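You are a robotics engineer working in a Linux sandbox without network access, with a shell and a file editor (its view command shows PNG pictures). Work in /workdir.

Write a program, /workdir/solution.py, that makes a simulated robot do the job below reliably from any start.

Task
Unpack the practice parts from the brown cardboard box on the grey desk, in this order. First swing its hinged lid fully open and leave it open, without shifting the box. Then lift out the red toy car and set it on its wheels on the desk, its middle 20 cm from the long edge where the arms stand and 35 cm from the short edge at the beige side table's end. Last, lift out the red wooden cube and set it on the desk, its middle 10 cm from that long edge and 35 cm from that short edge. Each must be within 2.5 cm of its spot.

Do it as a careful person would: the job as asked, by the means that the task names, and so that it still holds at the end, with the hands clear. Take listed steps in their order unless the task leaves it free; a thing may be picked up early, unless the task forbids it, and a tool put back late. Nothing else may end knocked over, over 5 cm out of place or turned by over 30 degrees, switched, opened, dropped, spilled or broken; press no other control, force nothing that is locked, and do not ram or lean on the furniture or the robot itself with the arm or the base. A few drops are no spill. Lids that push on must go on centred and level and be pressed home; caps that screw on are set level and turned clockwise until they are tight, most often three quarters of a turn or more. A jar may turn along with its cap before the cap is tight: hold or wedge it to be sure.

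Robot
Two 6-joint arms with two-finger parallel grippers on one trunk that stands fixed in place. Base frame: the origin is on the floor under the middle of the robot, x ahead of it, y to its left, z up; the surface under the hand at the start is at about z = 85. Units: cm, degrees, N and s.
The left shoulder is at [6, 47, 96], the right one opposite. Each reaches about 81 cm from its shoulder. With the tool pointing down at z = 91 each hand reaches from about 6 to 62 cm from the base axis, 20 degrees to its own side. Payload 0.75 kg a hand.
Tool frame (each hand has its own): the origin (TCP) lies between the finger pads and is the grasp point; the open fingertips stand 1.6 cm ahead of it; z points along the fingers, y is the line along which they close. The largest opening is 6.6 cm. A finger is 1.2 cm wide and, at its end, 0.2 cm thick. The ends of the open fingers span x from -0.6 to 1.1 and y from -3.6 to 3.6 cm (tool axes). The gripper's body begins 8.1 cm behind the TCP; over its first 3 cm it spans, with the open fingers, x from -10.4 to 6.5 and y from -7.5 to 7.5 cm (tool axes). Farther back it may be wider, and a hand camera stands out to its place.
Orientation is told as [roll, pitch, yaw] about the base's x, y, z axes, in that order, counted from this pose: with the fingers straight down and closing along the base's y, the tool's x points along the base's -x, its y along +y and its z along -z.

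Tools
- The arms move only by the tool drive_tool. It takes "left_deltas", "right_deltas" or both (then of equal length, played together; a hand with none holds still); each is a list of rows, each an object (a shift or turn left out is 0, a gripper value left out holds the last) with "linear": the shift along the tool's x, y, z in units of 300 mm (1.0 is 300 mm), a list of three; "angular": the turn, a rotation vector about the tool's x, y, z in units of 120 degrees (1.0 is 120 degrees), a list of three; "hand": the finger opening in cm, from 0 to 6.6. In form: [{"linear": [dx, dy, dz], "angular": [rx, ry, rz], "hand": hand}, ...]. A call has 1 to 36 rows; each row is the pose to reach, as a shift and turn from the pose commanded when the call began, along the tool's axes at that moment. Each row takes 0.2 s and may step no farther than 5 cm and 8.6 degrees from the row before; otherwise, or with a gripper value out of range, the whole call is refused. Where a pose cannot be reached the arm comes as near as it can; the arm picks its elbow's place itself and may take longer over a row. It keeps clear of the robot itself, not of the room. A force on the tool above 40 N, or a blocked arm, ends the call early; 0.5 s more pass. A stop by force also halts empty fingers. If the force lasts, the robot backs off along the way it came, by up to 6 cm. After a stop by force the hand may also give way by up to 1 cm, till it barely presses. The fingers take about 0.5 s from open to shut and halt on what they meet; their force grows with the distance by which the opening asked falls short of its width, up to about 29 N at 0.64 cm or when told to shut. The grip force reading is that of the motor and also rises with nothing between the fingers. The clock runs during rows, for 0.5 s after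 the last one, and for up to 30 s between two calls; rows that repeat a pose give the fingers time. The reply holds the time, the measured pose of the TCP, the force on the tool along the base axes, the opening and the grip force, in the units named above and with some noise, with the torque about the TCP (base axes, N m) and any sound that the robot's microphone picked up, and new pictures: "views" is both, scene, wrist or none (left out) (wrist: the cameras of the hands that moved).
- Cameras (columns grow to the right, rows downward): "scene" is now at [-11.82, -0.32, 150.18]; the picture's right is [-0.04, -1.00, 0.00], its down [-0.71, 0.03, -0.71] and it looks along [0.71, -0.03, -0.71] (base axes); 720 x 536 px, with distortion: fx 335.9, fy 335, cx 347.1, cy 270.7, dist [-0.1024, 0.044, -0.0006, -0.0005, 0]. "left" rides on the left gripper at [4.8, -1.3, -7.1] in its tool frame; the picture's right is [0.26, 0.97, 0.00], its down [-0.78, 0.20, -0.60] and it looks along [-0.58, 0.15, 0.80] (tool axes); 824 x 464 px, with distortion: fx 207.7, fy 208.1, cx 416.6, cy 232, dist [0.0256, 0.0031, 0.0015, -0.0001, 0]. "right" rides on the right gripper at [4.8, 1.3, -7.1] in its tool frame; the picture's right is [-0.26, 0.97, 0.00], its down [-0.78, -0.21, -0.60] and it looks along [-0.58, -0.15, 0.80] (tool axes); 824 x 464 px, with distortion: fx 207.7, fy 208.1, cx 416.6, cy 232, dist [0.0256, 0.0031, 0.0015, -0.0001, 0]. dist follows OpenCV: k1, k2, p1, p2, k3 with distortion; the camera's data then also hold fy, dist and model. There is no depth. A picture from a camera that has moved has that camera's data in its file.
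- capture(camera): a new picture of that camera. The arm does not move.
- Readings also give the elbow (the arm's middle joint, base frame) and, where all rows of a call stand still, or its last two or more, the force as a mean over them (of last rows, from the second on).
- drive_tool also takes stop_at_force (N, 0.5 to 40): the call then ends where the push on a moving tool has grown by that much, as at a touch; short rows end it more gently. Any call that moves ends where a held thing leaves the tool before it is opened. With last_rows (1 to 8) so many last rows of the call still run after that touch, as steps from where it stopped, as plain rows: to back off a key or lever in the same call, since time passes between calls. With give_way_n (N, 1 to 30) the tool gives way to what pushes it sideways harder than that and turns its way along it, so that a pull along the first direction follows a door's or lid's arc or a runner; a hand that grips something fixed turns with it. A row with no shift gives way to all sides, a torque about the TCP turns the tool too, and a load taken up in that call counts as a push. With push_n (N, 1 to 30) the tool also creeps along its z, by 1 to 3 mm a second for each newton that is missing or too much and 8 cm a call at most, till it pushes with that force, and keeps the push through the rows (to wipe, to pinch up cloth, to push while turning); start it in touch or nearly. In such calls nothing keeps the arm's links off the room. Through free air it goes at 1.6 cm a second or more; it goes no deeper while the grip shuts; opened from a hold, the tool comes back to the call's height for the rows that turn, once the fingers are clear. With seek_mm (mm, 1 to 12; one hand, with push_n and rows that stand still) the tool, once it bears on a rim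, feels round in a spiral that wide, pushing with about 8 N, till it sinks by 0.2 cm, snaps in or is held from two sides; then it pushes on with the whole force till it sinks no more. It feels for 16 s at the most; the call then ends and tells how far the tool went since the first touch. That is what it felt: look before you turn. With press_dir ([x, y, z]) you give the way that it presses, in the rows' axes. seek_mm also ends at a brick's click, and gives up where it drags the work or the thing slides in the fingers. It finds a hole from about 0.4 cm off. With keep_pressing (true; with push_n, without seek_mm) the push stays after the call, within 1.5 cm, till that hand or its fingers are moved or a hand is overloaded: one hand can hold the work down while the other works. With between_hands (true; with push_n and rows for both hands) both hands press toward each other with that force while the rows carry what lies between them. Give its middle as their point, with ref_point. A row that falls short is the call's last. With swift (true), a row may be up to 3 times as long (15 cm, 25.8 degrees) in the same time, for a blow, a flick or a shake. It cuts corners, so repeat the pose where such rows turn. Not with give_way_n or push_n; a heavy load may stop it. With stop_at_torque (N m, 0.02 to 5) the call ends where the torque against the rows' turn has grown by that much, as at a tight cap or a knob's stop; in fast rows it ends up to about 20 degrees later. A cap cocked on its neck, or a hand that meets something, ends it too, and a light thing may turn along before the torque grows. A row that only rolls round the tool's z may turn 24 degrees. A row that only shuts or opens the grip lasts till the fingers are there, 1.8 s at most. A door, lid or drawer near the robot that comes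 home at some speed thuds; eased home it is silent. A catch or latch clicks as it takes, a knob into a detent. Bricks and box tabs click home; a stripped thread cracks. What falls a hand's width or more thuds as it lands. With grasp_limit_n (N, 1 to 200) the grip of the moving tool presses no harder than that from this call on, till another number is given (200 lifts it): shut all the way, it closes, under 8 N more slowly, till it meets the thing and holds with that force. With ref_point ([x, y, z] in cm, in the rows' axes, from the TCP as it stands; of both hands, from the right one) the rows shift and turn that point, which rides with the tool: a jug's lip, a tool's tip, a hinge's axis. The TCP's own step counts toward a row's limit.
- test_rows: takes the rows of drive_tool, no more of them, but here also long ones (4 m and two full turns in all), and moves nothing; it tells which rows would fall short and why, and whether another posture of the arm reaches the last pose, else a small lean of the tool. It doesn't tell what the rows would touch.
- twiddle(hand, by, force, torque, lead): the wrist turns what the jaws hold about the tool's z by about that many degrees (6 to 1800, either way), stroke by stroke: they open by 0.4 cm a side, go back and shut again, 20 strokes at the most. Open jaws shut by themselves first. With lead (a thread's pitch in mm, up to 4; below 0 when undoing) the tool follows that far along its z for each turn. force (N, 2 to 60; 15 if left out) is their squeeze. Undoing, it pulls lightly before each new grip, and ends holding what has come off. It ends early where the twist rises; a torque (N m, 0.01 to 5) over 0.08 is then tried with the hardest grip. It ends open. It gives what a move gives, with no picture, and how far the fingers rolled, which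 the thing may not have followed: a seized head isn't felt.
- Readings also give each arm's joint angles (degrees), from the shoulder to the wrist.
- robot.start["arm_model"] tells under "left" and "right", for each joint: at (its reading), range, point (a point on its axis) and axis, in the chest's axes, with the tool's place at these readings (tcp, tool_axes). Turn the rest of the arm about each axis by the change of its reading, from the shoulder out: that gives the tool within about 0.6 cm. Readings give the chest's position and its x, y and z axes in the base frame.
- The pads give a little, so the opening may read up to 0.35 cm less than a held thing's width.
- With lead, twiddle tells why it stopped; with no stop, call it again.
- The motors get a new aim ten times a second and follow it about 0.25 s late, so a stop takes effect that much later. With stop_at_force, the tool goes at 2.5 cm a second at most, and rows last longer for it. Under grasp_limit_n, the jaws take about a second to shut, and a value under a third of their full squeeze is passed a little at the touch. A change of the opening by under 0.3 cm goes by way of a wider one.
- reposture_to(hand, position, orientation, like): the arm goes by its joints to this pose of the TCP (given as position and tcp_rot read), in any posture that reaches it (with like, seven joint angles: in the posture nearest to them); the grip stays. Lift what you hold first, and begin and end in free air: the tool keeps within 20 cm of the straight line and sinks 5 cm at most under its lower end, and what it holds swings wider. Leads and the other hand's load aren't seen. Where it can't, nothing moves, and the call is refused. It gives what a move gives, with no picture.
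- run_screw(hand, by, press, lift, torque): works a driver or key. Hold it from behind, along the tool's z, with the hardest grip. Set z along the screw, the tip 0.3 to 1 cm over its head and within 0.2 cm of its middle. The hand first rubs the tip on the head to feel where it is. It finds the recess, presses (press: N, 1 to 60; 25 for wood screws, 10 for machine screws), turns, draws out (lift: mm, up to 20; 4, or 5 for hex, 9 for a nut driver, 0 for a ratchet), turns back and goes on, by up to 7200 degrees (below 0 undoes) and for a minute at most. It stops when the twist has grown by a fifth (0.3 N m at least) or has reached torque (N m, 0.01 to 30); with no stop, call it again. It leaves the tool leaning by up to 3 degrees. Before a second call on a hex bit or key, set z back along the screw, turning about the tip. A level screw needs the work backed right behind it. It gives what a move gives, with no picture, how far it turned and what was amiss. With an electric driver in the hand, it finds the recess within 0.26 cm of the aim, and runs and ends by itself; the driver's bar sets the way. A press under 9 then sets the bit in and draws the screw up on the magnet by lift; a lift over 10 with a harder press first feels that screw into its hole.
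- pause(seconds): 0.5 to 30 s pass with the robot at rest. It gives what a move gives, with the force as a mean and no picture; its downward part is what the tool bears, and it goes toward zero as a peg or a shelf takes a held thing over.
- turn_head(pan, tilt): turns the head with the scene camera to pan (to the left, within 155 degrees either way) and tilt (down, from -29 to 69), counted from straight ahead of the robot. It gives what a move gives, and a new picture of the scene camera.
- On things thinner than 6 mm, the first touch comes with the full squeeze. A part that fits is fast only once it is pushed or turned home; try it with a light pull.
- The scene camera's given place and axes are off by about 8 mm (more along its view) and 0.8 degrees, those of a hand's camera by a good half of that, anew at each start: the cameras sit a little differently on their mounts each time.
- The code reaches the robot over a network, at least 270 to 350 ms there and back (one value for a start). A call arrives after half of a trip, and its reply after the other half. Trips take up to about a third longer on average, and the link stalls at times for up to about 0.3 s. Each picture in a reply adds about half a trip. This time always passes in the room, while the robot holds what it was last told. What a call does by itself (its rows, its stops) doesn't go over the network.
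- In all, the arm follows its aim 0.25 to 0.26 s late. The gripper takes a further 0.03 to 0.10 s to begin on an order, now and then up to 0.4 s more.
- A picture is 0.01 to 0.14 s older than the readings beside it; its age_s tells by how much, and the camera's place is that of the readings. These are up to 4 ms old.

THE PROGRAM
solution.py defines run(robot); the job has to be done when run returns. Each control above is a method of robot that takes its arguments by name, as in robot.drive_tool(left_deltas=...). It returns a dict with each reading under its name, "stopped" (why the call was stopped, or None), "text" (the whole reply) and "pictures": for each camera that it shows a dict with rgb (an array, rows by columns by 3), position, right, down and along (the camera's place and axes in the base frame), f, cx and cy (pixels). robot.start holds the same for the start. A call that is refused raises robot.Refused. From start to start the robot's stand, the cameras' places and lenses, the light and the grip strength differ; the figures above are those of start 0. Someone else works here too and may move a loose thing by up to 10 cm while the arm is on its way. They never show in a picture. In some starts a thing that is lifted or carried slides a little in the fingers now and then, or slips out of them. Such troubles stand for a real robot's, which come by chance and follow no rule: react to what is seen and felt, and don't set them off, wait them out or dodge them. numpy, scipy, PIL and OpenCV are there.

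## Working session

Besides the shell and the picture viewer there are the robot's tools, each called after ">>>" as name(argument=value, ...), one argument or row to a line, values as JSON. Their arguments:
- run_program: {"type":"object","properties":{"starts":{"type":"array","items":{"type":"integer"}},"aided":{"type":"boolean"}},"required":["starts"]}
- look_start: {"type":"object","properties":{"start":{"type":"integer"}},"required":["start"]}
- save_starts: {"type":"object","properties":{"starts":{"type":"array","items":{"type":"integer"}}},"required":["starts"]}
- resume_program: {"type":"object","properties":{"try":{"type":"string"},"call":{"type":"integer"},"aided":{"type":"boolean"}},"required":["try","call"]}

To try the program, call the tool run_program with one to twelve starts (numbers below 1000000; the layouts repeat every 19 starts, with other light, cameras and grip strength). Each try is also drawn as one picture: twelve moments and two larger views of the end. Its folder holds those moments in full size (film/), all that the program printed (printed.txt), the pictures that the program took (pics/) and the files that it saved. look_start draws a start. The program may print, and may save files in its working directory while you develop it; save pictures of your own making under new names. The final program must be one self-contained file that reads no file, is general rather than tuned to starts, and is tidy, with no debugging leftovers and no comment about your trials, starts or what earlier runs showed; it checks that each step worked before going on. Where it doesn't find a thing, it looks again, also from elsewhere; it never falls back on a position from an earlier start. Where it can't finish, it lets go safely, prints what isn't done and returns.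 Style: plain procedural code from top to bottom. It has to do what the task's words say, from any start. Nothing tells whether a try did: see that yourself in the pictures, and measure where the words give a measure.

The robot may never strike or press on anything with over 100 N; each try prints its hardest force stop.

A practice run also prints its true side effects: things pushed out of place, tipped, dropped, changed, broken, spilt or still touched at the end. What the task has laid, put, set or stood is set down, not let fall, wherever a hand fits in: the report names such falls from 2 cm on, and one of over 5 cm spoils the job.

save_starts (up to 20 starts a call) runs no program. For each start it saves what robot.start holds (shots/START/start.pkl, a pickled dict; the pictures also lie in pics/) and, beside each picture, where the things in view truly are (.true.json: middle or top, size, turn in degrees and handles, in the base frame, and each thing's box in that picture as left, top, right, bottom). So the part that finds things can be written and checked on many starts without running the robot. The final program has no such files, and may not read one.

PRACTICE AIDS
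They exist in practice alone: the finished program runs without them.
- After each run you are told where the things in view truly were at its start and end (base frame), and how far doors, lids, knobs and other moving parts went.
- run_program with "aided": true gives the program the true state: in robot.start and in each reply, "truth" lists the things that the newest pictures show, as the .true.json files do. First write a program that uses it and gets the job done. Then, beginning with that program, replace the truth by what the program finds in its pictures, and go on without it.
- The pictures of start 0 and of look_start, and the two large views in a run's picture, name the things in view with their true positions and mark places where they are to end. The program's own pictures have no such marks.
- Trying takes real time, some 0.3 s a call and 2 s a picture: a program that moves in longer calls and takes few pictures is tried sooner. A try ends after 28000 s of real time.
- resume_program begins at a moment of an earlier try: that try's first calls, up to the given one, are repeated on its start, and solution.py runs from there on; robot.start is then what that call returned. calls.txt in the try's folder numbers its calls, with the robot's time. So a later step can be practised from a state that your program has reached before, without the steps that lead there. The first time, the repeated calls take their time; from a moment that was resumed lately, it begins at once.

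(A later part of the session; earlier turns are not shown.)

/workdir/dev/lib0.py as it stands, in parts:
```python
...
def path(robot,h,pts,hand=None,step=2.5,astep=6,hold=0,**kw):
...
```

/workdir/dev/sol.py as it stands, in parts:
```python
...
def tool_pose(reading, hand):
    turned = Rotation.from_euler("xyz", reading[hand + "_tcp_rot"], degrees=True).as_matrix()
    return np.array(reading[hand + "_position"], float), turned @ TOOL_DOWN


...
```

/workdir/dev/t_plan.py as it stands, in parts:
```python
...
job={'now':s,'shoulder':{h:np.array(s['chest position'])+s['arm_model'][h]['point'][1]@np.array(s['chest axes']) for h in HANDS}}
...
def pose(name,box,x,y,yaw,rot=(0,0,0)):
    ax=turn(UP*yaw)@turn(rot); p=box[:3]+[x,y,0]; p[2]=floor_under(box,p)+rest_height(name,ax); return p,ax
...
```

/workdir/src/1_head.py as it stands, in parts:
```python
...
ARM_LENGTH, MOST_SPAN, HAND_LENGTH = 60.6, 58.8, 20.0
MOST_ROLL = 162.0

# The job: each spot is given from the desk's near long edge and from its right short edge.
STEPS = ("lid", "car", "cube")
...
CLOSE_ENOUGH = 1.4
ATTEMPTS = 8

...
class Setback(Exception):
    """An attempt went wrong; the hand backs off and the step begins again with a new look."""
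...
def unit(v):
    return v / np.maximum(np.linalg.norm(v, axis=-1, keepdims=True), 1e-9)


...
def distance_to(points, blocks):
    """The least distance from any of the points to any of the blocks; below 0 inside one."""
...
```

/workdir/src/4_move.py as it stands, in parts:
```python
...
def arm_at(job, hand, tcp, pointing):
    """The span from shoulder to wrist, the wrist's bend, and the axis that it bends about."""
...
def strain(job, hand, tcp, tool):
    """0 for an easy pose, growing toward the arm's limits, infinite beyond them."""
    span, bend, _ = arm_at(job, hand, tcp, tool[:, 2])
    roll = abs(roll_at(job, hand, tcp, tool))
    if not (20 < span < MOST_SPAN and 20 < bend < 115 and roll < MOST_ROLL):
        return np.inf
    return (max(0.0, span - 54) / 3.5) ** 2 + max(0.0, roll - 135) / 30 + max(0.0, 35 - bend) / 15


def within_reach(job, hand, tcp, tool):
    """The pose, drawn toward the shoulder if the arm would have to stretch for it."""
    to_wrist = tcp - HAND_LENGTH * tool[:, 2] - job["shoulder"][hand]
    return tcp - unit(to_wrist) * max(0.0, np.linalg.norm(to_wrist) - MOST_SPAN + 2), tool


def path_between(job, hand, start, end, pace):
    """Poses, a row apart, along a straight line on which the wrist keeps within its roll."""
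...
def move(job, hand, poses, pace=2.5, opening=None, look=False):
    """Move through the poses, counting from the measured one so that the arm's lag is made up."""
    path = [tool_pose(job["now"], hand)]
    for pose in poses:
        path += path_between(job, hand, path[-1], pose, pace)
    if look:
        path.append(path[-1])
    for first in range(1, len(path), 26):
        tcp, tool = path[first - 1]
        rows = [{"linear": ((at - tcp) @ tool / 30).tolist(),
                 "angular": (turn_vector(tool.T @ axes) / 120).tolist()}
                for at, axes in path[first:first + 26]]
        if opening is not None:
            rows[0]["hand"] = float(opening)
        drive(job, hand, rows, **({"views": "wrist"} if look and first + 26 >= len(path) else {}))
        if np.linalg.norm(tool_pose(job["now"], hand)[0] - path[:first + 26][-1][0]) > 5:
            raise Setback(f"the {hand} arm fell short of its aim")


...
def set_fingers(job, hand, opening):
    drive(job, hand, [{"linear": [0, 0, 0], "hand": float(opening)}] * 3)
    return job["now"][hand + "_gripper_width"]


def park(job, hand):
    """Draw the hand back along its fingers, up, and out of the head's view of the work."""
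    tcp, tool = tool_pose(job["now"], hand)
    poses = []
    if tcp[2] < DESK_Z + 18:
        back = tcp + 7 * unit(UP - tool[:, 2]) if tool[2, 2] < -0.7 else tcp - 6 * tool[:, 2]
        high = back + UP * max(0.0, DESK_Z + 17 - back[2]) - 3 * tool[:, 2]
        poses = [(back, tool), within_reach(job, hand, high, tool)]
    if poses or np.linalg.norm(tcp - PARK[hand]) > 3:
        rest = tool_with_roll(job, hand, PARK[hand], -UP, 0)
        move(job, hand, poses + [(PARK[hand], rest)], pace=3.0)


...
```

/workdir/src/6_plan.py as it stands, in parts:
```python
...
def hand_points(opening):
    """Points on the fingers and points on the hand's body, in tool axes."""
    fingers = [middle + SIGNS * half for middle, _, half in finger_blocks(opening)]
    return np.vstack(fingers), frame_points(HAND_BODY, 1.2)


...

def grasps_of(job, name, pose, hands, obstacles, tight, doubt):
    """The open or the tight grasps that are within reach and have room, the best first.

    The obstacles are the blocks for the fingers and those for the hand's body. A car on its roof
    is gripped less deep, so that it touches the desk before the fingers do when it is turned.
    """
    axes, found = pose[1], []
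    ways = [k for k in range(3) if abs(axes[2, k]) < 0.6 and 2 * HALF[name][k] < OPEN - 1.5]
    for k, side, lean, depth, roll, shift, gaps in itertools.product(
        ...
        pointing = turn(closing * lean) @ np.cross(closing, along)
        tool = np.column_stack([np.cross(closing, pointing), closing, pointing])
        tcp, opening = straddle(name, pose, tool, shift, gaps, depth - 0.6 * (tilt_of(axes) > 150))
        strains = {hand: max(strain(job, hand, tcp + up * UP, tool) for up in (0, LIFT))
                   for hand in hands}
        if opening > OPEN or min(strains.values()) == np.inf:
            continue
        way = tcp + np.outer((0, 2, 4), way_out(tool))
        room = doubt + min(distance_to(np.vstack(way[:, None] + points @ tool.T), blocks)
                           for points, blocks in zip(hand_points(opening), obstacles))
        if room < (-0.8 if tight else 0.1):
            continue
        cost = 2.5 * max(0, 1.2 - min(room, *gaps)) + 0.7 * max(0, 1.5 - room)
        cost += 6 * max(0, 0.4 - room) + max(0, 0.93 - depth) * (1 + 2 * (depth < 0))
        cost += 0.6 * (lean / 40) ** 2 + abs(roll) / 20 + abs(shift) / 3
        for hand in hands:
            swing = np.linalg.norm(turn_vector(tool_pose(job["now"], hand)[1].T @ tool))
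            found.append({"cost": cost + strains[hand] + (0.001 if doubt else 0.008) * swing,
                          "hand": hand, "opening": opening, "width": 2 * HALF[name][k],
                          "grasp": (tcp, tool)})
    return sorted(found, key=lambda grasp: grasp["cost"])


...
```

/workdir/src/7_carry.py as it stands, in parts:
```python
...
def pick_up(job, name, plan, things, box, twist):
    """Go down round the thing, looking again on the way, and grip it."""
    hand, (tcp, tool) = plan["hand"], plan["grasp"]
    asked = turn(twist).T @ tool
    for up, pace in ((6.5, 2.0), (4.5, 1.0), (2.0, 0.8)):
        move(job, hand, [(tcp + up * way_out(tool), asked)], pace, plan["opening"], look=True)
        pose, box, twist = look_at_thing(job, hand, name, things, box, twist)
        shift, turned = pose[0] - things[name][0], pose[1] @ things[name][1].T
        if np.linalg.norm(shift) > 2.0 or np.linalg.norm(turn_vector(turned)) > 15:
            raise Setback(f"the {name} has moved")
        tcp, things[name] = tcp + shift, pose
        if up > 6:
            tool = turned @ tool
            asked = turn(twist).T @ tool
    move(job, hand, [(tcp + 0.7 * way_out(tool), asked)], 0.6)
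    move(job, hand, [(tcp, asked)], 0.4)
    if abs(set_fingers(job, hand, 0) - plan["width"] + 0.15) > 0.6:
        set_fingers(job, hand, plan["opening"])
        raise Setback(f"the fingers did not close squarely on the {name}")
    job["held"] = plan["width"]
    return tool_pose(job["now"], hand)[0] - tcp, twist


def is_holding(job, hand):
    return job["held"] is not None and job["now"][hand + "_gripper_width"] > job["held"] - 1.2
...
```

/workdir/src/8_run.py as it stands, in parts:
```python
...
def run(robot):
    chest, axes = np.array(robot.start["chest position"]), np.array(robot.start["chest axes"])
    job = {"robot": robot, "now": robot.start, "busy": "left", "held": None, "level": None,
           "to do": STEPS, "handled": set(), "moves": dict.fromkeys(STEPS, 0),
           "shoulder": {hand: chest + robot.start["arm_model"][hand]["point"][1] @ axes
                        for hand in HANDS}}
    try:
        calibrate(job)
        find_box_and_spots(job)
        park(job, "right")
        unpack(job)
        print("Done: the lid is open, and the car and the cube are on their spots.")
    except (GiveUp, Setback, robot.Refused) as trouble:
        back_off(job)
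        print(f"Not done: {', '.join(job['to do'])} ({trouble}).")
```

```bash
cd /workdir; python3 - <<'P'
import re
def sub(path, old, new):
    s=open(path).read(); assert s.count(old)==1, (path, old, s.count(old)); open(path,'w').write(s.replace(old,new))
sub('src/1_head.py','''MOST_ROLL = 162.0
''','''MOST_BEND, MOST_ROLL = 120.0, 162.0
''')
sub('src/1_head.py','ATTEMPTS = 8','ATTEMPTS = 14')
sub('src/4_move.py','''    if not (20 < span < MOST_SPAN and 20 < bend < 115 and roll < MOST_ROLL):''','''    if not (20 < span < MOST_SPAN and 20 < bend < MOST_BEND - 5 and roll < MOST_ROLL):''')
sub('src/4_move.py','''    """The pose, drawn toward the shoulder if the arm would have to stretch for it."""
    to_wrist = tcp - HAND_LENGTH * tool[:, 2] - job["shoulder"][hand]
    return tcp - unit(to_wrist) * max(0.0, np.linalg.norm(to_wrist) - MOST_SPAN + 2), tool
''','''    """The pose, drawn toward the shoulder as far as the arm's length or its wrist calls for."""
    inward = unit(job["shoulder"][hand] + HAND_LENGTH * tool[:, 2] - tcp)
    for shift in np.arange(0, 12, 0.2):
        span, bend, _ = arm_at(job, hand, tcp + shift * inward, tool[:, 2])
        if span < MOST_SPAN and bend < MOST_BEND:
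            break
    return tcp + shift * inward, tool
''')
sub('src/4_move.py','''        path += path_between(job, hand, path[-1], pose, pace)''','''        path += path_between(job, hand, path[-1], within_reach(job, hand, *pose), pace)''')
sub('src/4_move.py','''        poses = [(back, tool), within_reach(job, hand, high, tool)]''','''        poses = [(back, tool), (high, tool)]''')
sub('src/6_plan.py','''        room = doubt + min(distance_to(np.vstack(way[:, None] + points @ tool.T), blocks)
                           for points, blocks in zip(hand_points(opening), obstacles))
        if room < (-0.8 if tight else 0.1):
            continue
        cost = 2.5 * max(0, 1.2 - min(room, *gaps)) + 0.7 * max(0, 1.5 - room)
        cost += 6 * max(0, 0.4 - room) + max(0, 0.93 - depth) * (1 + 2 * (depth < 0))
        cost += 0.6 * (lean / 40) ** 2 + abs(roll) / 20 + abs(shift) / 3
''','''        rooms = [doubt + distance_to(np.vstack(way[:, None] + points @ tool.T), blocks)
                 for points, blocks in zip(hand_points(opening), obstacles)]
        room = min(rooms)
        if rooms[0] < (-0.8 if tight else 0.1) or rooms[1] < 0.7:
            continue
        cost = 2.5 * max(0, 1.2 - min(room, *gaps)) + 0.7 * max(0, 1.5 - room)
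        cost += 6 * max(0, 0.4 - room) + max(0, 0.93 - depth) * (1 + 2 * (depth < 0))
        cost += 0.6 * (lean / 40) ** 2 + abs(roll) / 20 + abs(shift) / 3
        cost += 2 * sum(is_like(tool, failed) for failed in job["failed grasps"])
''')
sub('src/6_plan.py','''def grasps_of(job,''','''def is_like(tool, other):
    """Whether two poses of the hand point, and close, along much the same lines."""
    return tool[:, 2] @ other[:, 2] > 0.98 and abs(tool[:, 1] @ other[:, 1]) > 0.98


def grasps_of(job,''')
sub('src/7_carry.py','''    move(job, hand, [(tcp, asked)], 0.4)
    if abs(set_fingers(job, hand, 0) - plan["width"] + 0.15) > 0.6:
        set_fingers(job, hand, plan["opening"])
        raise Setback(f"the fingers did not close squarely on the {name}")
    job["held"] = plan["width"]
''','''    move(job, hand, [(tcp, asked)], 0.4)
    job["failed grasps"].append(tool)
    if tool_pose(job["now"], hand)[0][2] > tcp[2] + 1.0:
        raise Setback(f"the fingers did not get down round the {name}")
    if abs(set_fingers(job, hand, 0) - plan["width"] + 0.15) > 0.6:
        set_fingers(job, hand, plan["opening"])
        raise Setback(f"the fingers did not close squarely on the {name}")
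    job["held"], job["failed grasps"] = plan["width"], []
''')
sub('src/8_run.py','''           "to do": STEPS, "handled": set(), "moves": dict.fromkeys(STEPS, 0),
''','''           "to do": STEPS, "handled": set(), "moves": dict.fromkeys(STEPS, 0), "failed grasps": [],
''')
P
bash dev/build.sh; cat dev/t_plan2.py; grep -n "job *=" dev/t_plan.py
```

```text
from t_plan import *
if __name__=='__main__':
  C=[]
  for c in ((40.5,15),(35.5,10)):
    b0=np.r_[c,85,0,150.]; box=b0+[.4,0,0,0,0]
    for x,y,yaw in ((0,7,0),(-2.5,11,0),(-2.5,11.6,0),(-2.5,12.1,0),(-2.85,12.45,0),(2.5,11.5,0),(2.85,12.45,0),(-1.7,12.4,0),(-1,12.4,0),(2.2,11.9,20),(-2.05,7,45),(-2.05,11.6,45),(-2.6,-12,0)):
        T={'car':pose('car',box,5.1,-25,-90),'cube':pose('cube',box,x,y,yaw)}; C.append(((x,y,yaw),'cube',T,box,b0))
    for x,y,yaw,rot in ((0,-6,-90,(0,0,0)),(3.05,-6,-90,(0,0,0)),(-3.05,-6,-90,(0,0,0)),(5,-25,-50,(180,0,0)),(0,-6,-90,(180,0,0))):
        T={'car':pose('car',box,x,y,yaw,rot),'cube':pose('cube',box,0,7,0)}; C.append(((x,y,yaw,max(rot,key=abs)),'car',T,box,b0))
  print(*Pool(2).map(show,C),sep='\n')
6:job={'now':s,'shoulder':{h:np.array(s['chest position'])+s['arm_model'][h]['point'][1]@np.array(s['chest axes']) for h in HANDS}}
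```

```bash
cd /workdir/dev; sed -i "6s/job={'now':s,/job={'failed grasps':[],'now':s,/" t_plan.py; cat > t_plan3.py <<'P'
from t_plan import *
if __name__=='__main__':
  C=[]
  for c in ((40.5,15),(35.5,10),(35.5,15)):
    b0=np.r_[c,85,0,150.]; box=b0+[.4,0,0,0,0]
    for x,y,yaw,rot in ((0,-6,-90,(0,0,0)),(3.05,-6,-90,(0,0,0)),(-3.05,-6,-90,(0,0,0)),(-2.6,-4,-90,(0,0,0)),(-3,-6,-90,(113,0,0)),(-3,-6,-90,(-113,0,0)),(3,-6,-90,(113,0,0)),(3,-6,-90,(-113,0,0)),(-2.9,-6,-90,(180,0,0)),(0,-6,-30,(0,0,0)),(0,-10,-90,(0,0,0))):
        T={'car':pose('car',box,x,y,yaw,rot),'cube':pose('cube',box,0,7,0)}; C.append(((x,y,yaw,max(rot,key=abs)),'car',T,box,b0))
  print(*Pool(2).map(show,C),sep='\n')
P
OMP_NUM_THREADS=1 python3 t_plan3.py | cut -c1-200
```

```text
(0, -6, -90, 0) car r c6.9 o3.6 z87.7 dir[-0.  0.6 -0.8] roll0 room0.28 | [0. 0.] tilt0 7s
(3.05, -6, -90, 0) car r c10.9 o4.1 z88.5 dir[ 0.4 0.4 -0.8] roll-26 room-0.06 | [0. 0.] tilt0 3s
(-3.05, -6, -90, 0) car l c18.3 o3.9 z88.1 dir[-0.2 -0.5 -0.8] roll-13 room-0.71 | [0. 0.] tilt0 4s
(-2.6, -4, -90, 0) car l c15.3 o3.9 z88.1 dir[-0.2 -0.5 -0.8] roll-13 room-0.39 | [0. 0.] tilt0 4s
(-3, -6, -90, 113) car NONE 1s
(-3, -6, -90, -113) car l c12.1 o3.4 z88.4 dir[-0.4 -0.1 -0.9] roll-23 room0.15 | [0. 0.] tilt38 2s
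(3, -6, -90, 113) car r c9.9 o3.0 z88.5 dir[ 0.3 0.5 -0.8] roll-23 room0.43 | [0. 0.] tilt38 3s
(3, -6, -90, -113) car NONE 1s
(-2.9, -6, -90, 180) car l c19.2 o3.9 z88.6 dir[-0.2 -0.2 -1. ] roll-13 room-0.30 | [0. 0.] tilt126 2s
(0, -6, -30, 0) car r c8.8 o4.1 z88.4 dir[ 0.3 0.3 -0.9] roll26 room0.26 | [0. 0.] tilt0 6s
(0, -10, -90, 0) car r c4.4 o4.0 z87.7 dir[-0.  0.5 -0.9] roll0 room0.45 | [0. 0.] tilt0 1s
(0, -6, -90, 0) car r c3.5 o4.0 z87.7 dir[-0.  0.4 -0.9] roll0 room0.50 | [0. 0.] tilt0 1s
(3.05, -6, -90, 0) car r c8.9 o4.1 z88.4 dir[ 0.4 0.2 -0.9] roll-26 room0.02 | [0. 0.] tilt0 2s
(-3.05, -6, -90, 0) car r c14.6 o3.9 z88.1 dir[-0.2 0.4 -0.9] roll13 room-0.69 | [0. 0.] tilt0 3s
(-2.6, -4, -90, 0) car r c12.0 o3.9 z88.1 dir[-0.2 0.5 -0.8] roll13 room-0.39 | [0. 0.] tilt0 3s
(-3, -6, -90, 113) car NONE 2s
(-3, -6, -90, -113) car l c13.4 o3.4 z88.4 dir[-0.4 -0.1 -0.9] roll-23 room0.15 | [0. 0.] tilt38 2s
(3, -6, -90, 113) car r c8.8 o3.0 z88.5 dir[ 0.4 0.3 -0.9] roll-23 room0.56 | [0. 0.] tilt38 2s
(3, -6, -90, -113) car NONE 1s
(-2.9, -6, -90, 180) car r c19.0 o3.9 z88.7 dir[-0.2 0.4 -0.9] roll13 room-0.35 | [0. 0.] tilt126 2s
(0, -6, -30, 0) car r c5.0 o3.9 z87.9 dir[-0.  0.3 -1. ] roll13 room1.18 | [0. 0.] tilt0 5s
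(0, -10, -90, 0) car r c3.0 o4.0 z87.6 dir[-0.  0.3 -1. ] roll0 room0.60 | [0. 0.] tilt0 0s
(0, -6, -90, 0) car r c4.5 o4.0 z87.7 dir[-0.  0.5 -0.9] roll0 room0.45 | [0. 0.] tilt0 1s
(3.05, -6, -90, 0) car l c10.1 o4.1 z88.5 dir[ 0.4 -0.3 -0.9] roll26 room-0.00 | [0. 0.] tilt0 2s
(-3.05, -6, -90, 0) car r c15.8 o3.9 z88.1 dir[-0.2 0.5 -0.8] roll13 room-0.71 | [0. 0.] tilt0 4s
(-2.6, -4, -90, 0) car l c14.0 o3.9 z88.1 dir[-0.2 -0.4 -0.9] roll-13 room-0.36 | [0. 0.] tilt0 4s
(-3, -6, -90, 113) car NONE 2s
(-3, -6, -90, -113) car l c10.5 o3.4 z88.4 dir[-0.4 -0. -0.9] roll-23 room0.16 | [0. 0.] tilt38 2s
(3, -6, -90, 113) car r c9.0 o3.0 z88.5 dir[ 0.3 0.5 -0.8] roll-23 room0.43 | [0. 0.] tilt38 3s
(3, -6, -90, -113) car NONE 1s
(-2.9, -6, -90, 180) car l c18.3 o3.9 z88.6 dir[-0.2 -0.2 -1. ] roll-13 room-0.30 | [0. 0.] tilt126 2s
(0, -6, -30, 0) car r c6.2 o4.1 z88.3 dir[ 0.1 0.4 -0.9] roll26 room0.94 | [0. 0.] tilt0 6s
(0, -10, -90, 0) car r c3.6 o4.0 z87.7 dir[-0.  0.4 -0.9] roll0 room0.50 | [0. 0.] tilt0 1s
```

>>> run_program(
  starts=[42,43,44,45,46,47,48,49,50,51,52,53],
  aided=true,
)

```text
start 42: the program ran to its end; ended at 178 s after 69 calls; force stops 0; side effects: none; picture: runs/027_start42/film.png
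truly, at the start (base frame, cm): mailer box lid middle [34.4, 10.0, 89.3], turned to -0.0 degrees (shut 0.0, open 150.0); grey desk front strip top [33.5, 20.0, 85.0], turned -90.0 degrees; cardboard mailer box middle [35.5, 10.0, 87.2], turned -90.0 degrees; pendant reset key middle [60.2, 1.6, 89.7], slid to -0.0 (shut 0.0, open 0.2)
truly, at the end (base frame, cm): mailer box lid middle [46.4, 9.9, 93.1], turned to 150.0 degrees (shut 0.0, open 150.0); toy car middle [41.3, -14.6, 86.6], turned -91.0 degrees; grey desk front strip top [33.5, 20.0, 85.0], turned -90.0 degrees; wooden cube middle [30.3, -15.2, 87.0], turned -145.0 degrees; toy car wheel middle [41.2, -17.2, 85.7], turned to -12.7 degrees (shut 0.0, open 360.0); toy car wheel middle [41.3, -11.9, 85.7], turned to 1.1 degrees (shut 0.0, open 360.0); cardboard mailer box middle [36.0, 9.9, 87.2], turned -90.0 degrees; board eraser middle [56.0, 61.5, 86.5], turned -6.0 degrees
truly, parts that move: mailer box lid turns from 0 (shut) to 150 (open) degrees: -0 at the start, -0 to 150 on the way, 150 at the end; pendant reset key slides from 0 (shut) to 2 (open) mm: -0 at the start, -0 to -0 on the way, -0 at the end; toy car wheel turns from 0 (shut) to 360 (open) degrees: 0.1 at the start, -0.8 to 0.1 on the way, -0.6 at the end; pendant teach switch turns from 0 (shut) to 70 (open) degrees: 0 at the start, 0 to 0 on the way, 0 at the end; emergency stop button slides from 0 (shut) to 4 (open) mm: 0 at the start, 0 to 0 on the way, 0 at the end; laptop space bar slides from 0 (shut) to 2 (open) mm: -0 at the start, -0 to -0 on the way, -0 at the end; toy car wheel turns from 0 (shut) to 360 (open) degrees: -0.4 at the start, -0.4 to -0.4 on the way, -0.4 at the end; toy car wheel turns from 0 (shut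) to 360 (open) degrees: -0.6 at the start, -0.6 to -0.6 on the way, -0.6 at the end
Done: the lid is open, and the car and the cube are on their spots.

start 43: the program ran to its end; ended at 230 s after 80 calls; force stops 0; side effects: none; picture: runs/027_start43/film.png
truly, at the start (base frame, cm): mailer box lid middle [34.4, 15.0, 89.3], turned to -0.0 degrees (shut 0.0, open 150.0); grey desk front strip top [33.5, 25.0, 85.0], turned -90.0 degrees; cardboard mailer box middle [35.5, 15.0, 87.2], turned -90.0 degrees; pendant reset key middle [60.2, 6.6, 89.7], slid to -0.0 (shut 0.0, open 0.2)
truly, at the end (base frame, cm): mailer box lid middle [46.5, 14.9, 93.1], turned to 150.0 degrees (shut 0.0, open 150.0); toy car middle [40.7, -9.6, 86.6], turned -89.0 degrees; grey desk front strip top [33.5, 25.0, 85.0], turned -90.0 degrees; wooden cube middle [31.1, -10.3, 87.0], turned -151.0 degrees; cardboard mailer box middle [36.1, 14.8, 87.2], turned -89.0 degrees; toy car wheel middle [40.8, -12.3, 85.7], turned to -24.4 degrees (shut 0.0, open 360.0); toy car wheel middle [40.6, -7.0, 85.7], turned to -5.7 degrees (shut 0.0, open 360.0); board eraser middle [56.0, 66.5, 86.5], turned -6.0 degrees
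truly, parts that move: mailer box lid turns from 0 (shut) to 150 (open) degrees: -0 at the start, -0 to 150 on the way, 150 at the end; pendant reset key slides from 0 (shut) to 2 (open) mm: -0 at the start, -0 to -0 on the way, -0 at the end; toy car wheel turns from 0 (shut) to 360 (open) degrees: 3 at the start, 0.1 to 3 on the way, 0.1 at the end; pendant teach switch turns from 0 (shut) to 70 (open) degrees: 0 at the start, 0 to 0 on the way, 0 at the end; emergency stop button slides from 0 (shut) to 4 (open) mm: 0 at the start, 0 to 0 on the way, 0 at the end; laptop space bar slides from 0 (shut) to 2 (open) mm: -0 at the start, -0 to -0 on the way, -0 at the end; toy car wheel turns from 0 (shut) to 360 (open) degrees: 0.1 at the start, 0.1 to 0.1 on the way, 0.1 at the end; toy car wheel turns from 0 (shut) to 360 (open) degrees: 0.4 at the start, 0.4 to 0.4 on the way, 0.4 at the end
Once more: the cube slipped out of the fingers
Backing off: the left arm was stopped: stopped in row 1 (left hand): the held thing left the tool; the commanded pose is now the measured one
Done: the lid is open, and the car and the cube are on their spots.

start 44: the program ran to its end; ended at 192 s after 72 calls; force stops 0; side effects: none; picture: runs/027_start44/film.png
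truly, at the start (base frame, cm): mailer box lid middle [39.4, 15.0, 89.3], turned to -0.0 degrees (shut 0.0, open 150.0); grey desk front strip top [38.5, 25.0, 85.0], turned -90.0 degrees; cardboard mailer box middle [40.5, 15.0, 87.2], turned -90.0 degrees; pendant reset key middle [65.2, 6.6, 89.7], slid to -0.0 (shut 0.0, open 0.2)
truly, at the end (base frame, cm): mailer box lid middle [51.8, 15.1, 93.1], turned to 150.0 degrees (shut 0.0, open 150.0); toy car middle [46.3, -9.7, 86.6], turned -89.0 degrees; grey desk front strip top [38.5, 25.0, 85.0], turned -90.0 degrees; wooden cube middle [35.7, -11.0, 87.0], turned -149.0 degrees; cardboard mailer box middle [41.3, 14.9, 87.2], turned -89.0 degrees; toy car wheel middle [46.3, -12.3, 85.7], turned to -22.2 degrees (shut 0.0, open 360.0); toy car wheel middle [46.2, -7.0, 85.7], turned to 4.9 degrees (shut 0.0, open 360.0)
truly, parts that move: mailer box lid turns from 0 (shut) to 150 (open) degrees: -0 at the start, -0 to 150 on the way, 150 at the end; pendant reset key slides from 0 (shut) to 2 (open) mm: -0 at the start, -0 to -0 on the way, -0 at the end; toy car wheel turns from 0 (shut) to 360 (open) degrees: 1.1 at the start, -1.7 to 1.1 on the way, -1.7 at the end; pendant teach switch turns from 0 (shut) to 70 (open) degrees: 0 at the start, 0 to 0 on the way, 0 at the end; emergency stop button slides from 0 (shut) to 4 (open) mm: 0 at the start, 0 to 0 on the way, 0 at the end; laptop space bar slides from 0 (shut) to 2 (open) mm: -0 at the start, -0 to -0 on the way, -0 at the end; toy car wheel turns from 0 (shut) to 360 (open) degrees: -1.7 at the start, -1.7 to -1.7 on the way, -1.7 at the end; toy car wheel turns from 0 (shut) to 360 (open) degrees: -1.4 at the start, -1.4 to -1.4 on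 the way, -1.4 at the end
Done: the lid is open, and the car and the cube are on their spots.

start 45: the program ran to its end; ended at 193 s after 71 calls; force stops 0; side effects: none; picture: runs/027_start45/film.png
truly, at the start (base frame, cm): mailer box lid middle [34.4, 10.0, 89.3], turned to -0.0 degrees (shut 0.0, open 150.0); grey desk front strip top [33.5, 20.0, 85.0], turned -90.0 degrees; cardboard mailer box middle [35.5, 10.0, 87.2], turned -90.0 degrees; pendant reset key middle [60.2, 1.6, 89.7], slid to -0.0 (shut 0.0, open 0.2)
truly, at the end (base frame, cm): mailer box lid middle [46.5, 9.9, 93.1], turned to 150.0 degrees (shut 0.0, open 150.0); toy car middle [40.6, -14.5, 86.6], turned -90.0 degrees; grey desk front strip top [33.5, 20.0, 85.0], turned -90.0 degrees; wooden cube middle [30.7, -15.4, 87.0], turned -148.0 degrees; toy car wheel middle [40.6, -17.2, 85.7], turned to -14.7 degrees (shut 0.0, open 360.0); toy car wheel middle [40.6, -11.9, 85.7], turned to -27.6 degrees (shut 0.0, open 360.0); cardboard mailer box middle [36.0, 9.9, 87.2], turned -90.0 degrees; board eraser middle [56.0, 61.5, 86.5], turned -6.0 degrees
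truly, parts that move: mailer box lid turns from 0 (shut) to 150 (open) degrees: -0 at the start, -0 to 150 on the way, 150 at the end; pendant reset key slides from 0 (shut) to 2 (open) mm: -0 at the start, -0 to -0 on the way, -0 at the end; toy car wheel turns from 0 (shut) to 360 (open) degrees: 1.4 at the start, -0.8 to 1.4 on the way, -0.8 at the end; pendant teach switch turns from 0 (shut) to 70 (open) degrees: 0 at the start, 0 to 0 on the way, 0 at the end; emergency stop button slides from 0 (shut) to 4 (open) mm: 0 at the start, 0 to 0 on the way, 0 at the end; laptop space bar slides from 0 (shut) to 2 (open) mm: -0 at the start, -0 to -0 on the way, -0 at the end; toy car wheel turns from 0 (shut) to 360 (open) degrees: -0.7 at the start, -0.7 to -0.7 on the way, -0.7 at the end; toy car wheel turns from 0 (shut) to 360 (open) degrees: -0.8 at the start, -0.8 to -0.8 on the way, -0.8 at the end
Done: the lid is open, and the car and the cube are on their spots.

start 46: the program ran to its end; ended at 184 s after 73 calls; force stops 0; side effects: none; picture: runs/027_start46/film.png
truly, at the start (base frame, cm): mailer box lid middle [34.4, 15.0, 89.3], turned to -0.0 degrees (shut 0.0, open 150.0); grey desk front strip top [33.5, 25.0, 85.0], turned -90.0 degrees; cardboard mailer box middle [35.5, 15.0, 87.2], turned -90.0 degrees; pendant reset key middle [60.2, 6.6, 89.7], slid to -0.0 (shut 0.0, open 0.2); teach pendant middle [64.9, 8.7, 88.1], turned -89.0 degrees
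truly, at the end (base frame, cm): mailer box lid middle [46.7, 14.9, 93.1], turned to 150.0 degrees (shut 0.0, open 150.0); toy car middle [40.9, -9.2, 86.6], turned -90.0 degrees; grey desk front strip top [33.5, 25.0, 85.0], turned -90.0 degrees; wooden cube middle [30.6, -10.8, 87.0], turned -149.0 degrees; cardboard mailer box middle [36.2, 14.8, 87.2], turned -90.0 degrees; toy car wheel middle [40.9, -11.9, 85.7], turned to -20.3 degrees (shut 0.0, open 360.0); toy car wheel middle [40.9, -6.6, 85.7], turned to -4.7 degrees (shut 0.0, open 360.0); board eraser middle [56.0, 66.5, 86.5], turned -6.0 degrees
truly, parts that move: mailer box lid turns from 0 (shut) to 150 (open) degrees: -0 at the start, -0 to 150 on the way, 150 at the end; pendant reset key slides from 0 (shut) to 2 (open) mm: -0 at the start, -0 to -0 on the way, -0 at the end; toy car wheel turns from 0 (shut) to 360 (open) degrees: 2.4 at the start, -0.3 to 2.4 on the way, -0.3 at the end; pendant teach switch turns from 0 (shut) to 70 (open) degrees: 0 at the start, 0 to 0 on the way, 0 at the end; emergency stop button slides from 0 (shut) to 4 (open) mm: 0 at the start, 0 to 0 on the way, 0 at the end; laptop space bar slides from 0 (shut) to 2 (open) mm: -0 at the start, -0 to -0 on the way, -0 at the end; toy car wheel turns from 0 (shut) to 360 (open) degrees: -0.3 at the start, -0.3 to -0.3 on the way, -0.3 at the end; toy car wheel turns from 0 (shut) to 360 (open) degrees: 0 at the start, 0 to 0 on the way, 0 at the end
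Done: the lid is open, and the car and the cube are on their spots.

start 47: the program ran to its end; ended at 188 s after 73 calls; force stops 0; side effects: none; picture: runs/027_start47/film.png
truly, at the start (base frame, cm): mailer box lid middle [39.4, 15.0, 89.3], turned to -0.0 degrees (shut 0.0, open 150.0); grey desk front strip top [38.5, 25.0, 85.0], turned -90.0 degrees; cardboard mailer box middle [40.5, 15.0, 87.2], turned -90.0 degrees; pendant reset key middle [65.2, 6.6, 89.7], slid to -0.0 (shut 0.0, open 0.2)
truly, at the end (base frame, cm): mailer box lid middle [51.4, 14.9, 93.1], turned to 150.0 degrees (shut 0.0, open 150.0); toy car middle [46.2, -10.2, 86.6], turned -91.0 degrees; grey desk front strip top [38.5, 25.0, 85.0], turned -90.0 degrees; wooden cube middle [36.1, -10.2, 87.0], turned -149.0 degrees; cardboard mailer box middle [41.0, 14.9, 87.2], turned -90.0 degrees; toy car wheel middle [46.2, -12.8, 85.7], turned to -5.6 degrees (shut 0.0, open 360.0); toy car wheel middle [46.3, -7.5, 85.7], turned to -4.9 degrees (shut 0.0, open 360.0)
truly, parts that move: mailer box lid turns from 0 (shut) to 150 (open) degrees: -0 at the start, -0 to 150 on the way, 150 at the end; pendant reset key slides from 0 (shut) to 2 (open) mm: -0 at the start, -0 to -0 on the way, -0 at the end; toy car wheel turns from 0 (shut) to 360 (open) degrees: 1.8 at the start, -1.2 to 1.8 on the way, -1.2 at the end; pendant teach switch turns from 0 (shut) to 70 (open) degrees: 0 at the start, 0 to 0 on the way, 0 at the end; toy car wheel turns from 0 (shut) to 360 (open) degrees: -1.2 at the start, -1.2 to -1.2 on the way, -1.2 at the end; toy car wheel turns from 0 (shut) to 360 (open) degrees: -1.1 at the start, -1.1 to -1.1 on the way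, -1.1 at the end; emergency stop button slides from 0 (shut) to 4 (open) mm: 0 at the start, 0 to 0 on the way, 0 at the end; laptop space bar slides from 0 (shut) to 2 (open) mm: -0 at the start, -0 to -0 on the way, -0 at the end
Done: the lid is open, and the car and the cube are on their spots.

start 48: the program ran to its end; ended at 180 s after 70 calls; force stops 0; side effects: none; picture: runs/027_start48/film.png
truly, at the start (base frame, cm): mailer box lid middle [34.4, 10.0, 89.3], turned to -0.0 degrees (shut 0.0, open 150.0); grey desk front strip top [33.5, 20.0, 85.0], turned -90.0 degrees; cardboard mailer box middle [35.5, 10.0, 87.2], turned -90.0 degrees; pendant reset key middle [60.2, 1.6, 89.7], slid to -0.0 (shut 0.0, open 0.2)
truly, at the end (base frame, cm): mailer box lid middle [46.6, 9.9, 93.1], turned to 150.0 degrees (shut 0.0, open 150.0); toy car middle [41.2, -14.1, 86.6], turned -92.0 degrees; grey desk front strip top [33.5, 20.0, 85.0], turned -90.0 degrees; wooden cube middle [30.2, -14.8, 87.0], turned -150.0 degrees; toy car wheel middle [41.1, -16.7, 85.7], turned to -11.6 degrees (shut 0.0, open 360.0); toy car wheel middle [41.3, -11.4, 85.7], turned to -34.7 degrees (shut 0.0, open 360.0); cardboard mailer box middle [36.1, 9.9, 87.2], turned -90.0 degrees; board eraser middle [56.0, 61.5, 86.5], turned -6.0 degrees
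truly, parts that move: mailer box lid turns from 0 (shut) to 150 (open) degrees: -0 at the start, -0 to 150 on the way, 150 at the end; pendant reset key slides from 0 (shut) to 2 (open) mm: -0 at the start, -0 to -0 on the way, -0 at the end; toy car wheel turns from 0 (shut) to 360 (open) degrees: 2.3 at the start, 0.8 to 2.3 on the way, 0.8 at the end; pendant teach switch turns from 0 (shut) to 70 (open) degrees: 0 at the start, 0 to 0 on the way, 0 at the end; emergency stop button slides from 0 (shut) to 4 (open) mm: 0 at the start, 0 to 0 on the way, 0 at the end; laptop space bar slides from 0 (shut) to 2 (open) mm: -0 at the start, -0 to -0 on the way, -0 at the end; toy car wheel turns from 0 (shut) to 360 (open) degrees: 0.7 at the start, 0.7 to 0.7 on the way, 0.7 at the end; toy car wheel turns from 0 (shut) to 360 (open) degrees: 0.8 at the start, 0.8 to 0.8 on the way, 0.8 at the end
Done: the lid is open, and the car and the cube are on their spots.

start 49: the program ran to its end; ended at 192 s after 70 calls; force stops 0; side effects: none; picture: runs/027_start49/film.png
truly, at the start (base frame, cm): mailer box lid middle [34.4, 15.0, 89.3], turned to -0.0 degrees (shut 0.0, open 150.0); grey desk front strip top [33.5, 25.0, 85.0], turned -90.0 degrees; cardboard mailer box middle [35.5, 15.0, 87.2], turned -90.0 degrees; pendant reset key middle [60.2, 6.6, 89.7], slid to -0.0 (shut 0.0, open 0.2); teach pendant middle [64.9, 8.7, 88.1], turned -89.0 degrees
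truly, at the end (base frame, cm): mailer box lid middle [46.6, 15.0, 93.1], turned to 150.0 degrees (shut 0.0, open 150.0); toy car middle [41.7, -10.7, 86.6], turned -90.0 degrees; grey desk front strip top [33.5, 25.0, 85.0], turned -90.0 degrees; wooden cube middle [31.1, -11.3, 87.0], turned -147.0 degrees; cardboard mailer box middle [36.1, 14.9, 87.2], turned -90.0 degrees; toy car wheel middle [41.7, -13.3, 85.7], turned to 3.5 degrees (shut 0.0, open 360.0); toy car wheel middle [41.7, -8.0, 85.7], turned to -21.8 degrees (shut 0.0, open 360.0); board eraser middle [56.0, 66.5, 86.5], turned -6.0 degrees
truly, parts that move: mailer box lid turns from 0 (shut) to 150 (open) degrees: -0 at the start, -0 to 150 on the way, 150 at the end; pendant reset key slides from 0 (shut) to 2 (open) mm: -0 at the start, -0 to -0 on the way, -0 at the end; toy car wheel turns from 0 (shut) to 360 (open) degrees: 1.9 at the start, 1.8 to 2 on the way, 1.9 at the end; pendant teach switch turns from 0 (shut) to 70 (open) degrees: 0 at the start, 0 to 0 on the way, 0 at the end; emergency stop button slides from 0 (shut) to 4 (open) mm: 0 at the start, 0 to 0 on the way, 0 at the end; laptop space bar slides from 0 (shut) to 2 (open) mm: -0 at the start, -0 to -0 on the way, -0 at the end; toy car wheel turns from 0 (shut) to 360 (open) degrees: 1.9 at the start, 1.9 to 1.9 on the way, 1.9 at the end; toy car wheel turns from 0 (shut) to 360 (open) degrees: 1.8 at the start, 1.8 to 1.8 on the way, 1.8 at the end
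Done: the lid is open, and the car and the cube are on their spots.

start 50: the program ran to its end; ended at 186 s after 69 calls; force stops 0; side effects: none; picture: runs/027_start50/film.png
truly, at the start (base frame, cm): mailer box lid middle [34.4, 10.0, 89.3], turned to -0.0 degrees (shut 0.0, open 150.0); grey desk front strip top [33.5, 20.0, 85.0], turned -90.0 degrees; cardboard mailer box middle [35.5, 10.0, 87.2], turned -90.0 degrees; pendant reset key middle [60.2, 1.6, 89.7], slid to -0.0 (shut 0.0, open 0.2)
truly, at the end (base frame, cm): mailer box lid middle [46.6, 9.8, 93.1], turned to 150.0 degrees (shut 0.0, open 150.0); toy car middle [40.2, -14.8, 86.6], turned -90.0 degrees; grey desk front strip top [33.5, 20.0, 85.0], turned -90.0 degrees; wooden cube middle [30.7, -15.6, 87.0], turned -148.0 degrees; toy car wheel middle [40.2, -17.5, 85.7], turned to -4.3 degrees (shut 0.0, open 360.0); toy car wheel middle [40.2, -12.2, 85.7], turned to -24.3 degrees (shut 0.0, open 360.0); cardboard mailer box middle [36.1, 9.9, 87.2], turned -90.0 degrees; board eraser middle [56.0, 61.5, 86.5], turned -6.0 degrees
truly, parts that move: mailer box lid turns from 0 (shut) to 150 (open) degrees: -0 at the start, -0 to 150 on the way, 150 at the end; pendant reset key slides from 0 (shut) to 2 (open) mm: -0 at the start, -0 to -0 on the way, -0 at the end; toy car wheel turns from 0 (shut) to 360 (open) degrees: 1.3 at the start, -3.2 to 1.3 on the way, -3.2 at the end; pendant teach switch turns from 0 (shut) to 70 (open) degrees: 0 at the start, 0 to 0 on the way, 0 at the end; emergency stop button slides from 0 (shut) to 4 (open) mm: 0 at the start, 0 to 0 on the way, 0 at the end; laptop space bar slides from 0 (shut) to 2 (open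) mm: -0 at the start, -0 to -0 on the way, -0 at the end; toy car wheel turns from 0 (shut) to 360 (open) degrees: -3.2 at the start, -3.2 to -3.2 on the way, -3.2 at the end; toy car wheel turns from 0 (shut) to 360 (open) degrees: -3.2 at the start, -3.2 to -3.2 on the way, -3.2 at the end
Done: the lid is open, and the car and the cube are on their spots.

start 51: the program ran to its end; ended at 187 s after 69 calls; force stops 0; side effects: none; picture: runs/027_start51/film.png
truly, at the start (base frame, cm): mailer box lid middle [34.4, 15.0, 89.3], turned to -0.0 degrees (shut 0.0, open 150.0); grey desk front strip top [33.5, 25.0, 85.0], turned -90.0 degrees; cardboard mailer box middle [35.5, 15.0, 87.2], turned -90.0 degrees; pendant reset key middle [60.2, 6.6, 89.7], slid to -0.0 (shut 0.0, open 0.2)
truly, at the end (base frame, cm): mailer box lid middle [46.5, 15.0, 93.1], turned to 150.0 degrees (shut 0.0, open 150.0); toy car middle [41.0, -9.7, 86.6], turned -91.0 degrees; grey desk front strip top [33.5, 25.0, 85.0], turned -90.0 degrees; wooden cube middle [30.4, -10.3, 87.0], turned -135.0 degrees; cardboard mailer box middle [36.0, 15.0, 87.2], turned -90.0 degrees; toy car wheel middle [41.0, -12.3, 85.7], turned to -13.3 degrees (shut 0.0, open 360.0); toy car wheel middle [41.1, -7.0, 85.7], turned to -21.7 degrees (shut 0.0, open 360.0); board eraser middle [56.0, 66.5, 86.5], turned -6.0 degrees
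truly, parts that move: mailer box lid turns from 0 (shut) to 150 (open) degrees: -0 at the start, -0 to 150 on the way, 150 at the end; pendant reset key slides from 0 (shut) to 2 (open) mm: -0 at the start, -0 to -0 on the way, -0 at the end; toy car wheel turns from 0 (shut) to 360 (open) degrees: 0.2 at the start, -2.2 to 0.2 on the way, -1.8 at the end; pendant teach switch turns from 0 (shut) to 70 (open) degrees: 0 at the start, 0 to 0 on the way, 0 at the end; emergency stop button slides from 0 (shut) to 4 (open) mm: 0 at the start, 0 to 0 on the way, 0 at the end; laptop space bar slides from 0 (shut) to 2 (open) mm: -0 at the start, -0 to -0 on the way, -0 at the end; toy car wheel turns from 0 (shut) to 360 (open) degrees: -1.8 at the start, -1.8 to -1.8 on the way, -1.8 at the end; toy car wheel turns from 0 (shut) to 360 (open) degrees: -1.3 at the start, -1.3 to -1.3 on the way, -1.3 at the end
Done: the lid is open, and the car and the cube are on their spots.

start 52: the program ran to its end; ended at 194 s after 72 calls; force stops 0; side effects: none; picture: runs/027_start52/film.png
truly, at the start (base frame, cm): mailer box lid middle [34.4, 15.0, 89.3], turned to -0.0 degrees (shut 0.0, open 150.0); grey desk front strip top [33.5, 25.0, 85.0], turned -90.0 degrees; cardboard mailer box middle [35.5, 15.0, 87.2], turned -90.0 degrees; pendant reset key middle [60.2, 6.6, 89.7], slid to -0.0 (shut 0.0, open 0.2); teach pendant middle [64.9, 8.7, 88.1], turned -89.0 degrees
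truly, at the end (base frame, cm): mailer box lid middle [46.6, 14.8, 93.1], turned to 150.0 degrees (shut 0.0, open 150.0); toy car middle [40.8, -9.4, 86.6], turned -89.0 degrees; grey desk front strip top [33.5, 25.0, 85.0], turned -90.0 degrees; wooden cube middle [30.9, -10.4, 87.0], turned -151.0 degrees; cardboard mailer box middle [36.1, 14.8, 87.2], turned -90.0 degrees; toy car wheel middle [40.9, -12.0, 85.7], turned to -20.9 degrees (shut 0.0, open 360.0); toy car wheel middle [40.8, -6.7, 85.7], turned to -17.8 degrees (shut 0.0, open 360.0); board eraser middle [56.0, 66.5, 86.5], turned -6.0 degrees
truly, parts that move: mailer box lid turns from 0 (shut) to 150 (open) degrees: -0 at the start, -0 to 150 on the way, 150 at the end; pendant reset key slides from 0 (shut) to 2 (open) mm: -0 at the start, -0 to -0 on the way, -0 at the end; toy car wheel turns from 0 (shut) to 360 (open) degrees: 3.1 at the start, -1.5 to 3.1 on the way, -1.5 at the end; pendant teach switch turns from 0 (shut) to 70 (open) degrees: 0 at the start, 0 to 0 on the way, 0 at the end; emergency stop button slides from 0 (shut) to 4 (open) mm: 0 at the start, 0 to 0 on the way, 0 at the end; laptop space bar slides from 0 (shut) to 2 (open) mm: -0 at the start, -0 to -0 on the way, -0 at the end; toy car wheel turns from 0 (shut) to 360 (open) degrees: -1.5 at the start, -1.5 to -1.5 on the way, -1.5 at the end; toy car wheel turns from 0 (shut) to 360 (open) degrees: -1.3 at the start, -1.3 to -1.3 on the way, -1.3 at the end
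Done: the lid is open, and the car and the cube are on their spots.

start 53: the program ran to its end; ended at 186 s after 72 calls; force stops 0; side effects: none; picture: runs/027_start53/film.png
truly, at the start (base frame, cm): mailer box lid middle [34.4, 15.0, 89.3], turned to -0.0 degrees (shut 0.0, open 150.0); grey desk front strip top [33.5, 25.0, 85.0], turned -90.0 degrees; cardboard mailer box middle [35.5, 15.0, 87.2], turned -90.0 degrees; pendant reset key middle [60.2, 6.6, 89.7], slid to -0.0 (shut 0.0, open 0.2); teach pendant middle [64.9, 8.7, 88.1], turned -89.0 degrees
truly, at the end (base frame, cm): mailer box lid middle [46.5, 15.0, 93.1], turned to 150.0 degrees (shut 0.0, open 150.0); toy car middle [40.9, -9.2, 86.6], turned -90.0 degrees; grey desk front strip top [33.5, 25.0, 85.0], turned -90.0 degrees; wooden cube middle [31.2, -10.0, 87.0], turned -151.0 degrees; cardboard mailer box middle [36.1, 14.9, 87.2], turned -90.0 degrees; toy car wheel middle [40.9, -11.9, 85.7], turned to -34.6 degrees (shut 0.0, open 360.0); toy car wheel middle [40.8, -6.6, 85.7], turned to -17.0 degrees (shut 0.0, open 360.0); board eraser middle [56.0, 66.5, 86.5], turned -6.0 degrees
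truly, parts that move: mailer box lid turns from 0 (shut) to 150 (open) degrees: -0 at the start, -0 to 150 on the way, 150 at the end; pendant reset key slides from 0 (shut) to 2 (open) mm: -0 at the start, -0 to -0 on the way, -0 at the end; toy car wheel turns from 0 (shut) to 360 (open) degrees: 0.2 at the start, 0.2 to 0.2 on the way, 0.2 at the end; toy car wheel turns from 0 (shut) to 360 (open) degrees: 0.3 at the start, 0.3 to 0.3 on the way, 0.3 at the end; toy car wheel turns from 0 (shut) to 360 (open) degrees: -1.7 at the start, -1.7 to -1.7 on the way, -1.7 at the end; pendant teach switch turns from 0 (shut) to 70 (open) degrees: 0 at the start, 0 to 0 on the way, 0 at the end; toy car wheel turns from 0 (shut) to 360 (open) degrees: -1.7 at the start, -1.7 to -1.7 on the way, -1.7 at the end; toy car wheel turns from 0 (shut) to 360 (open) degrees: -1.6 at the start, -1.6 to -1.6 on the way, -1.6 at the end
Done: the lid is open, and the car and the cube are on their spots.
```

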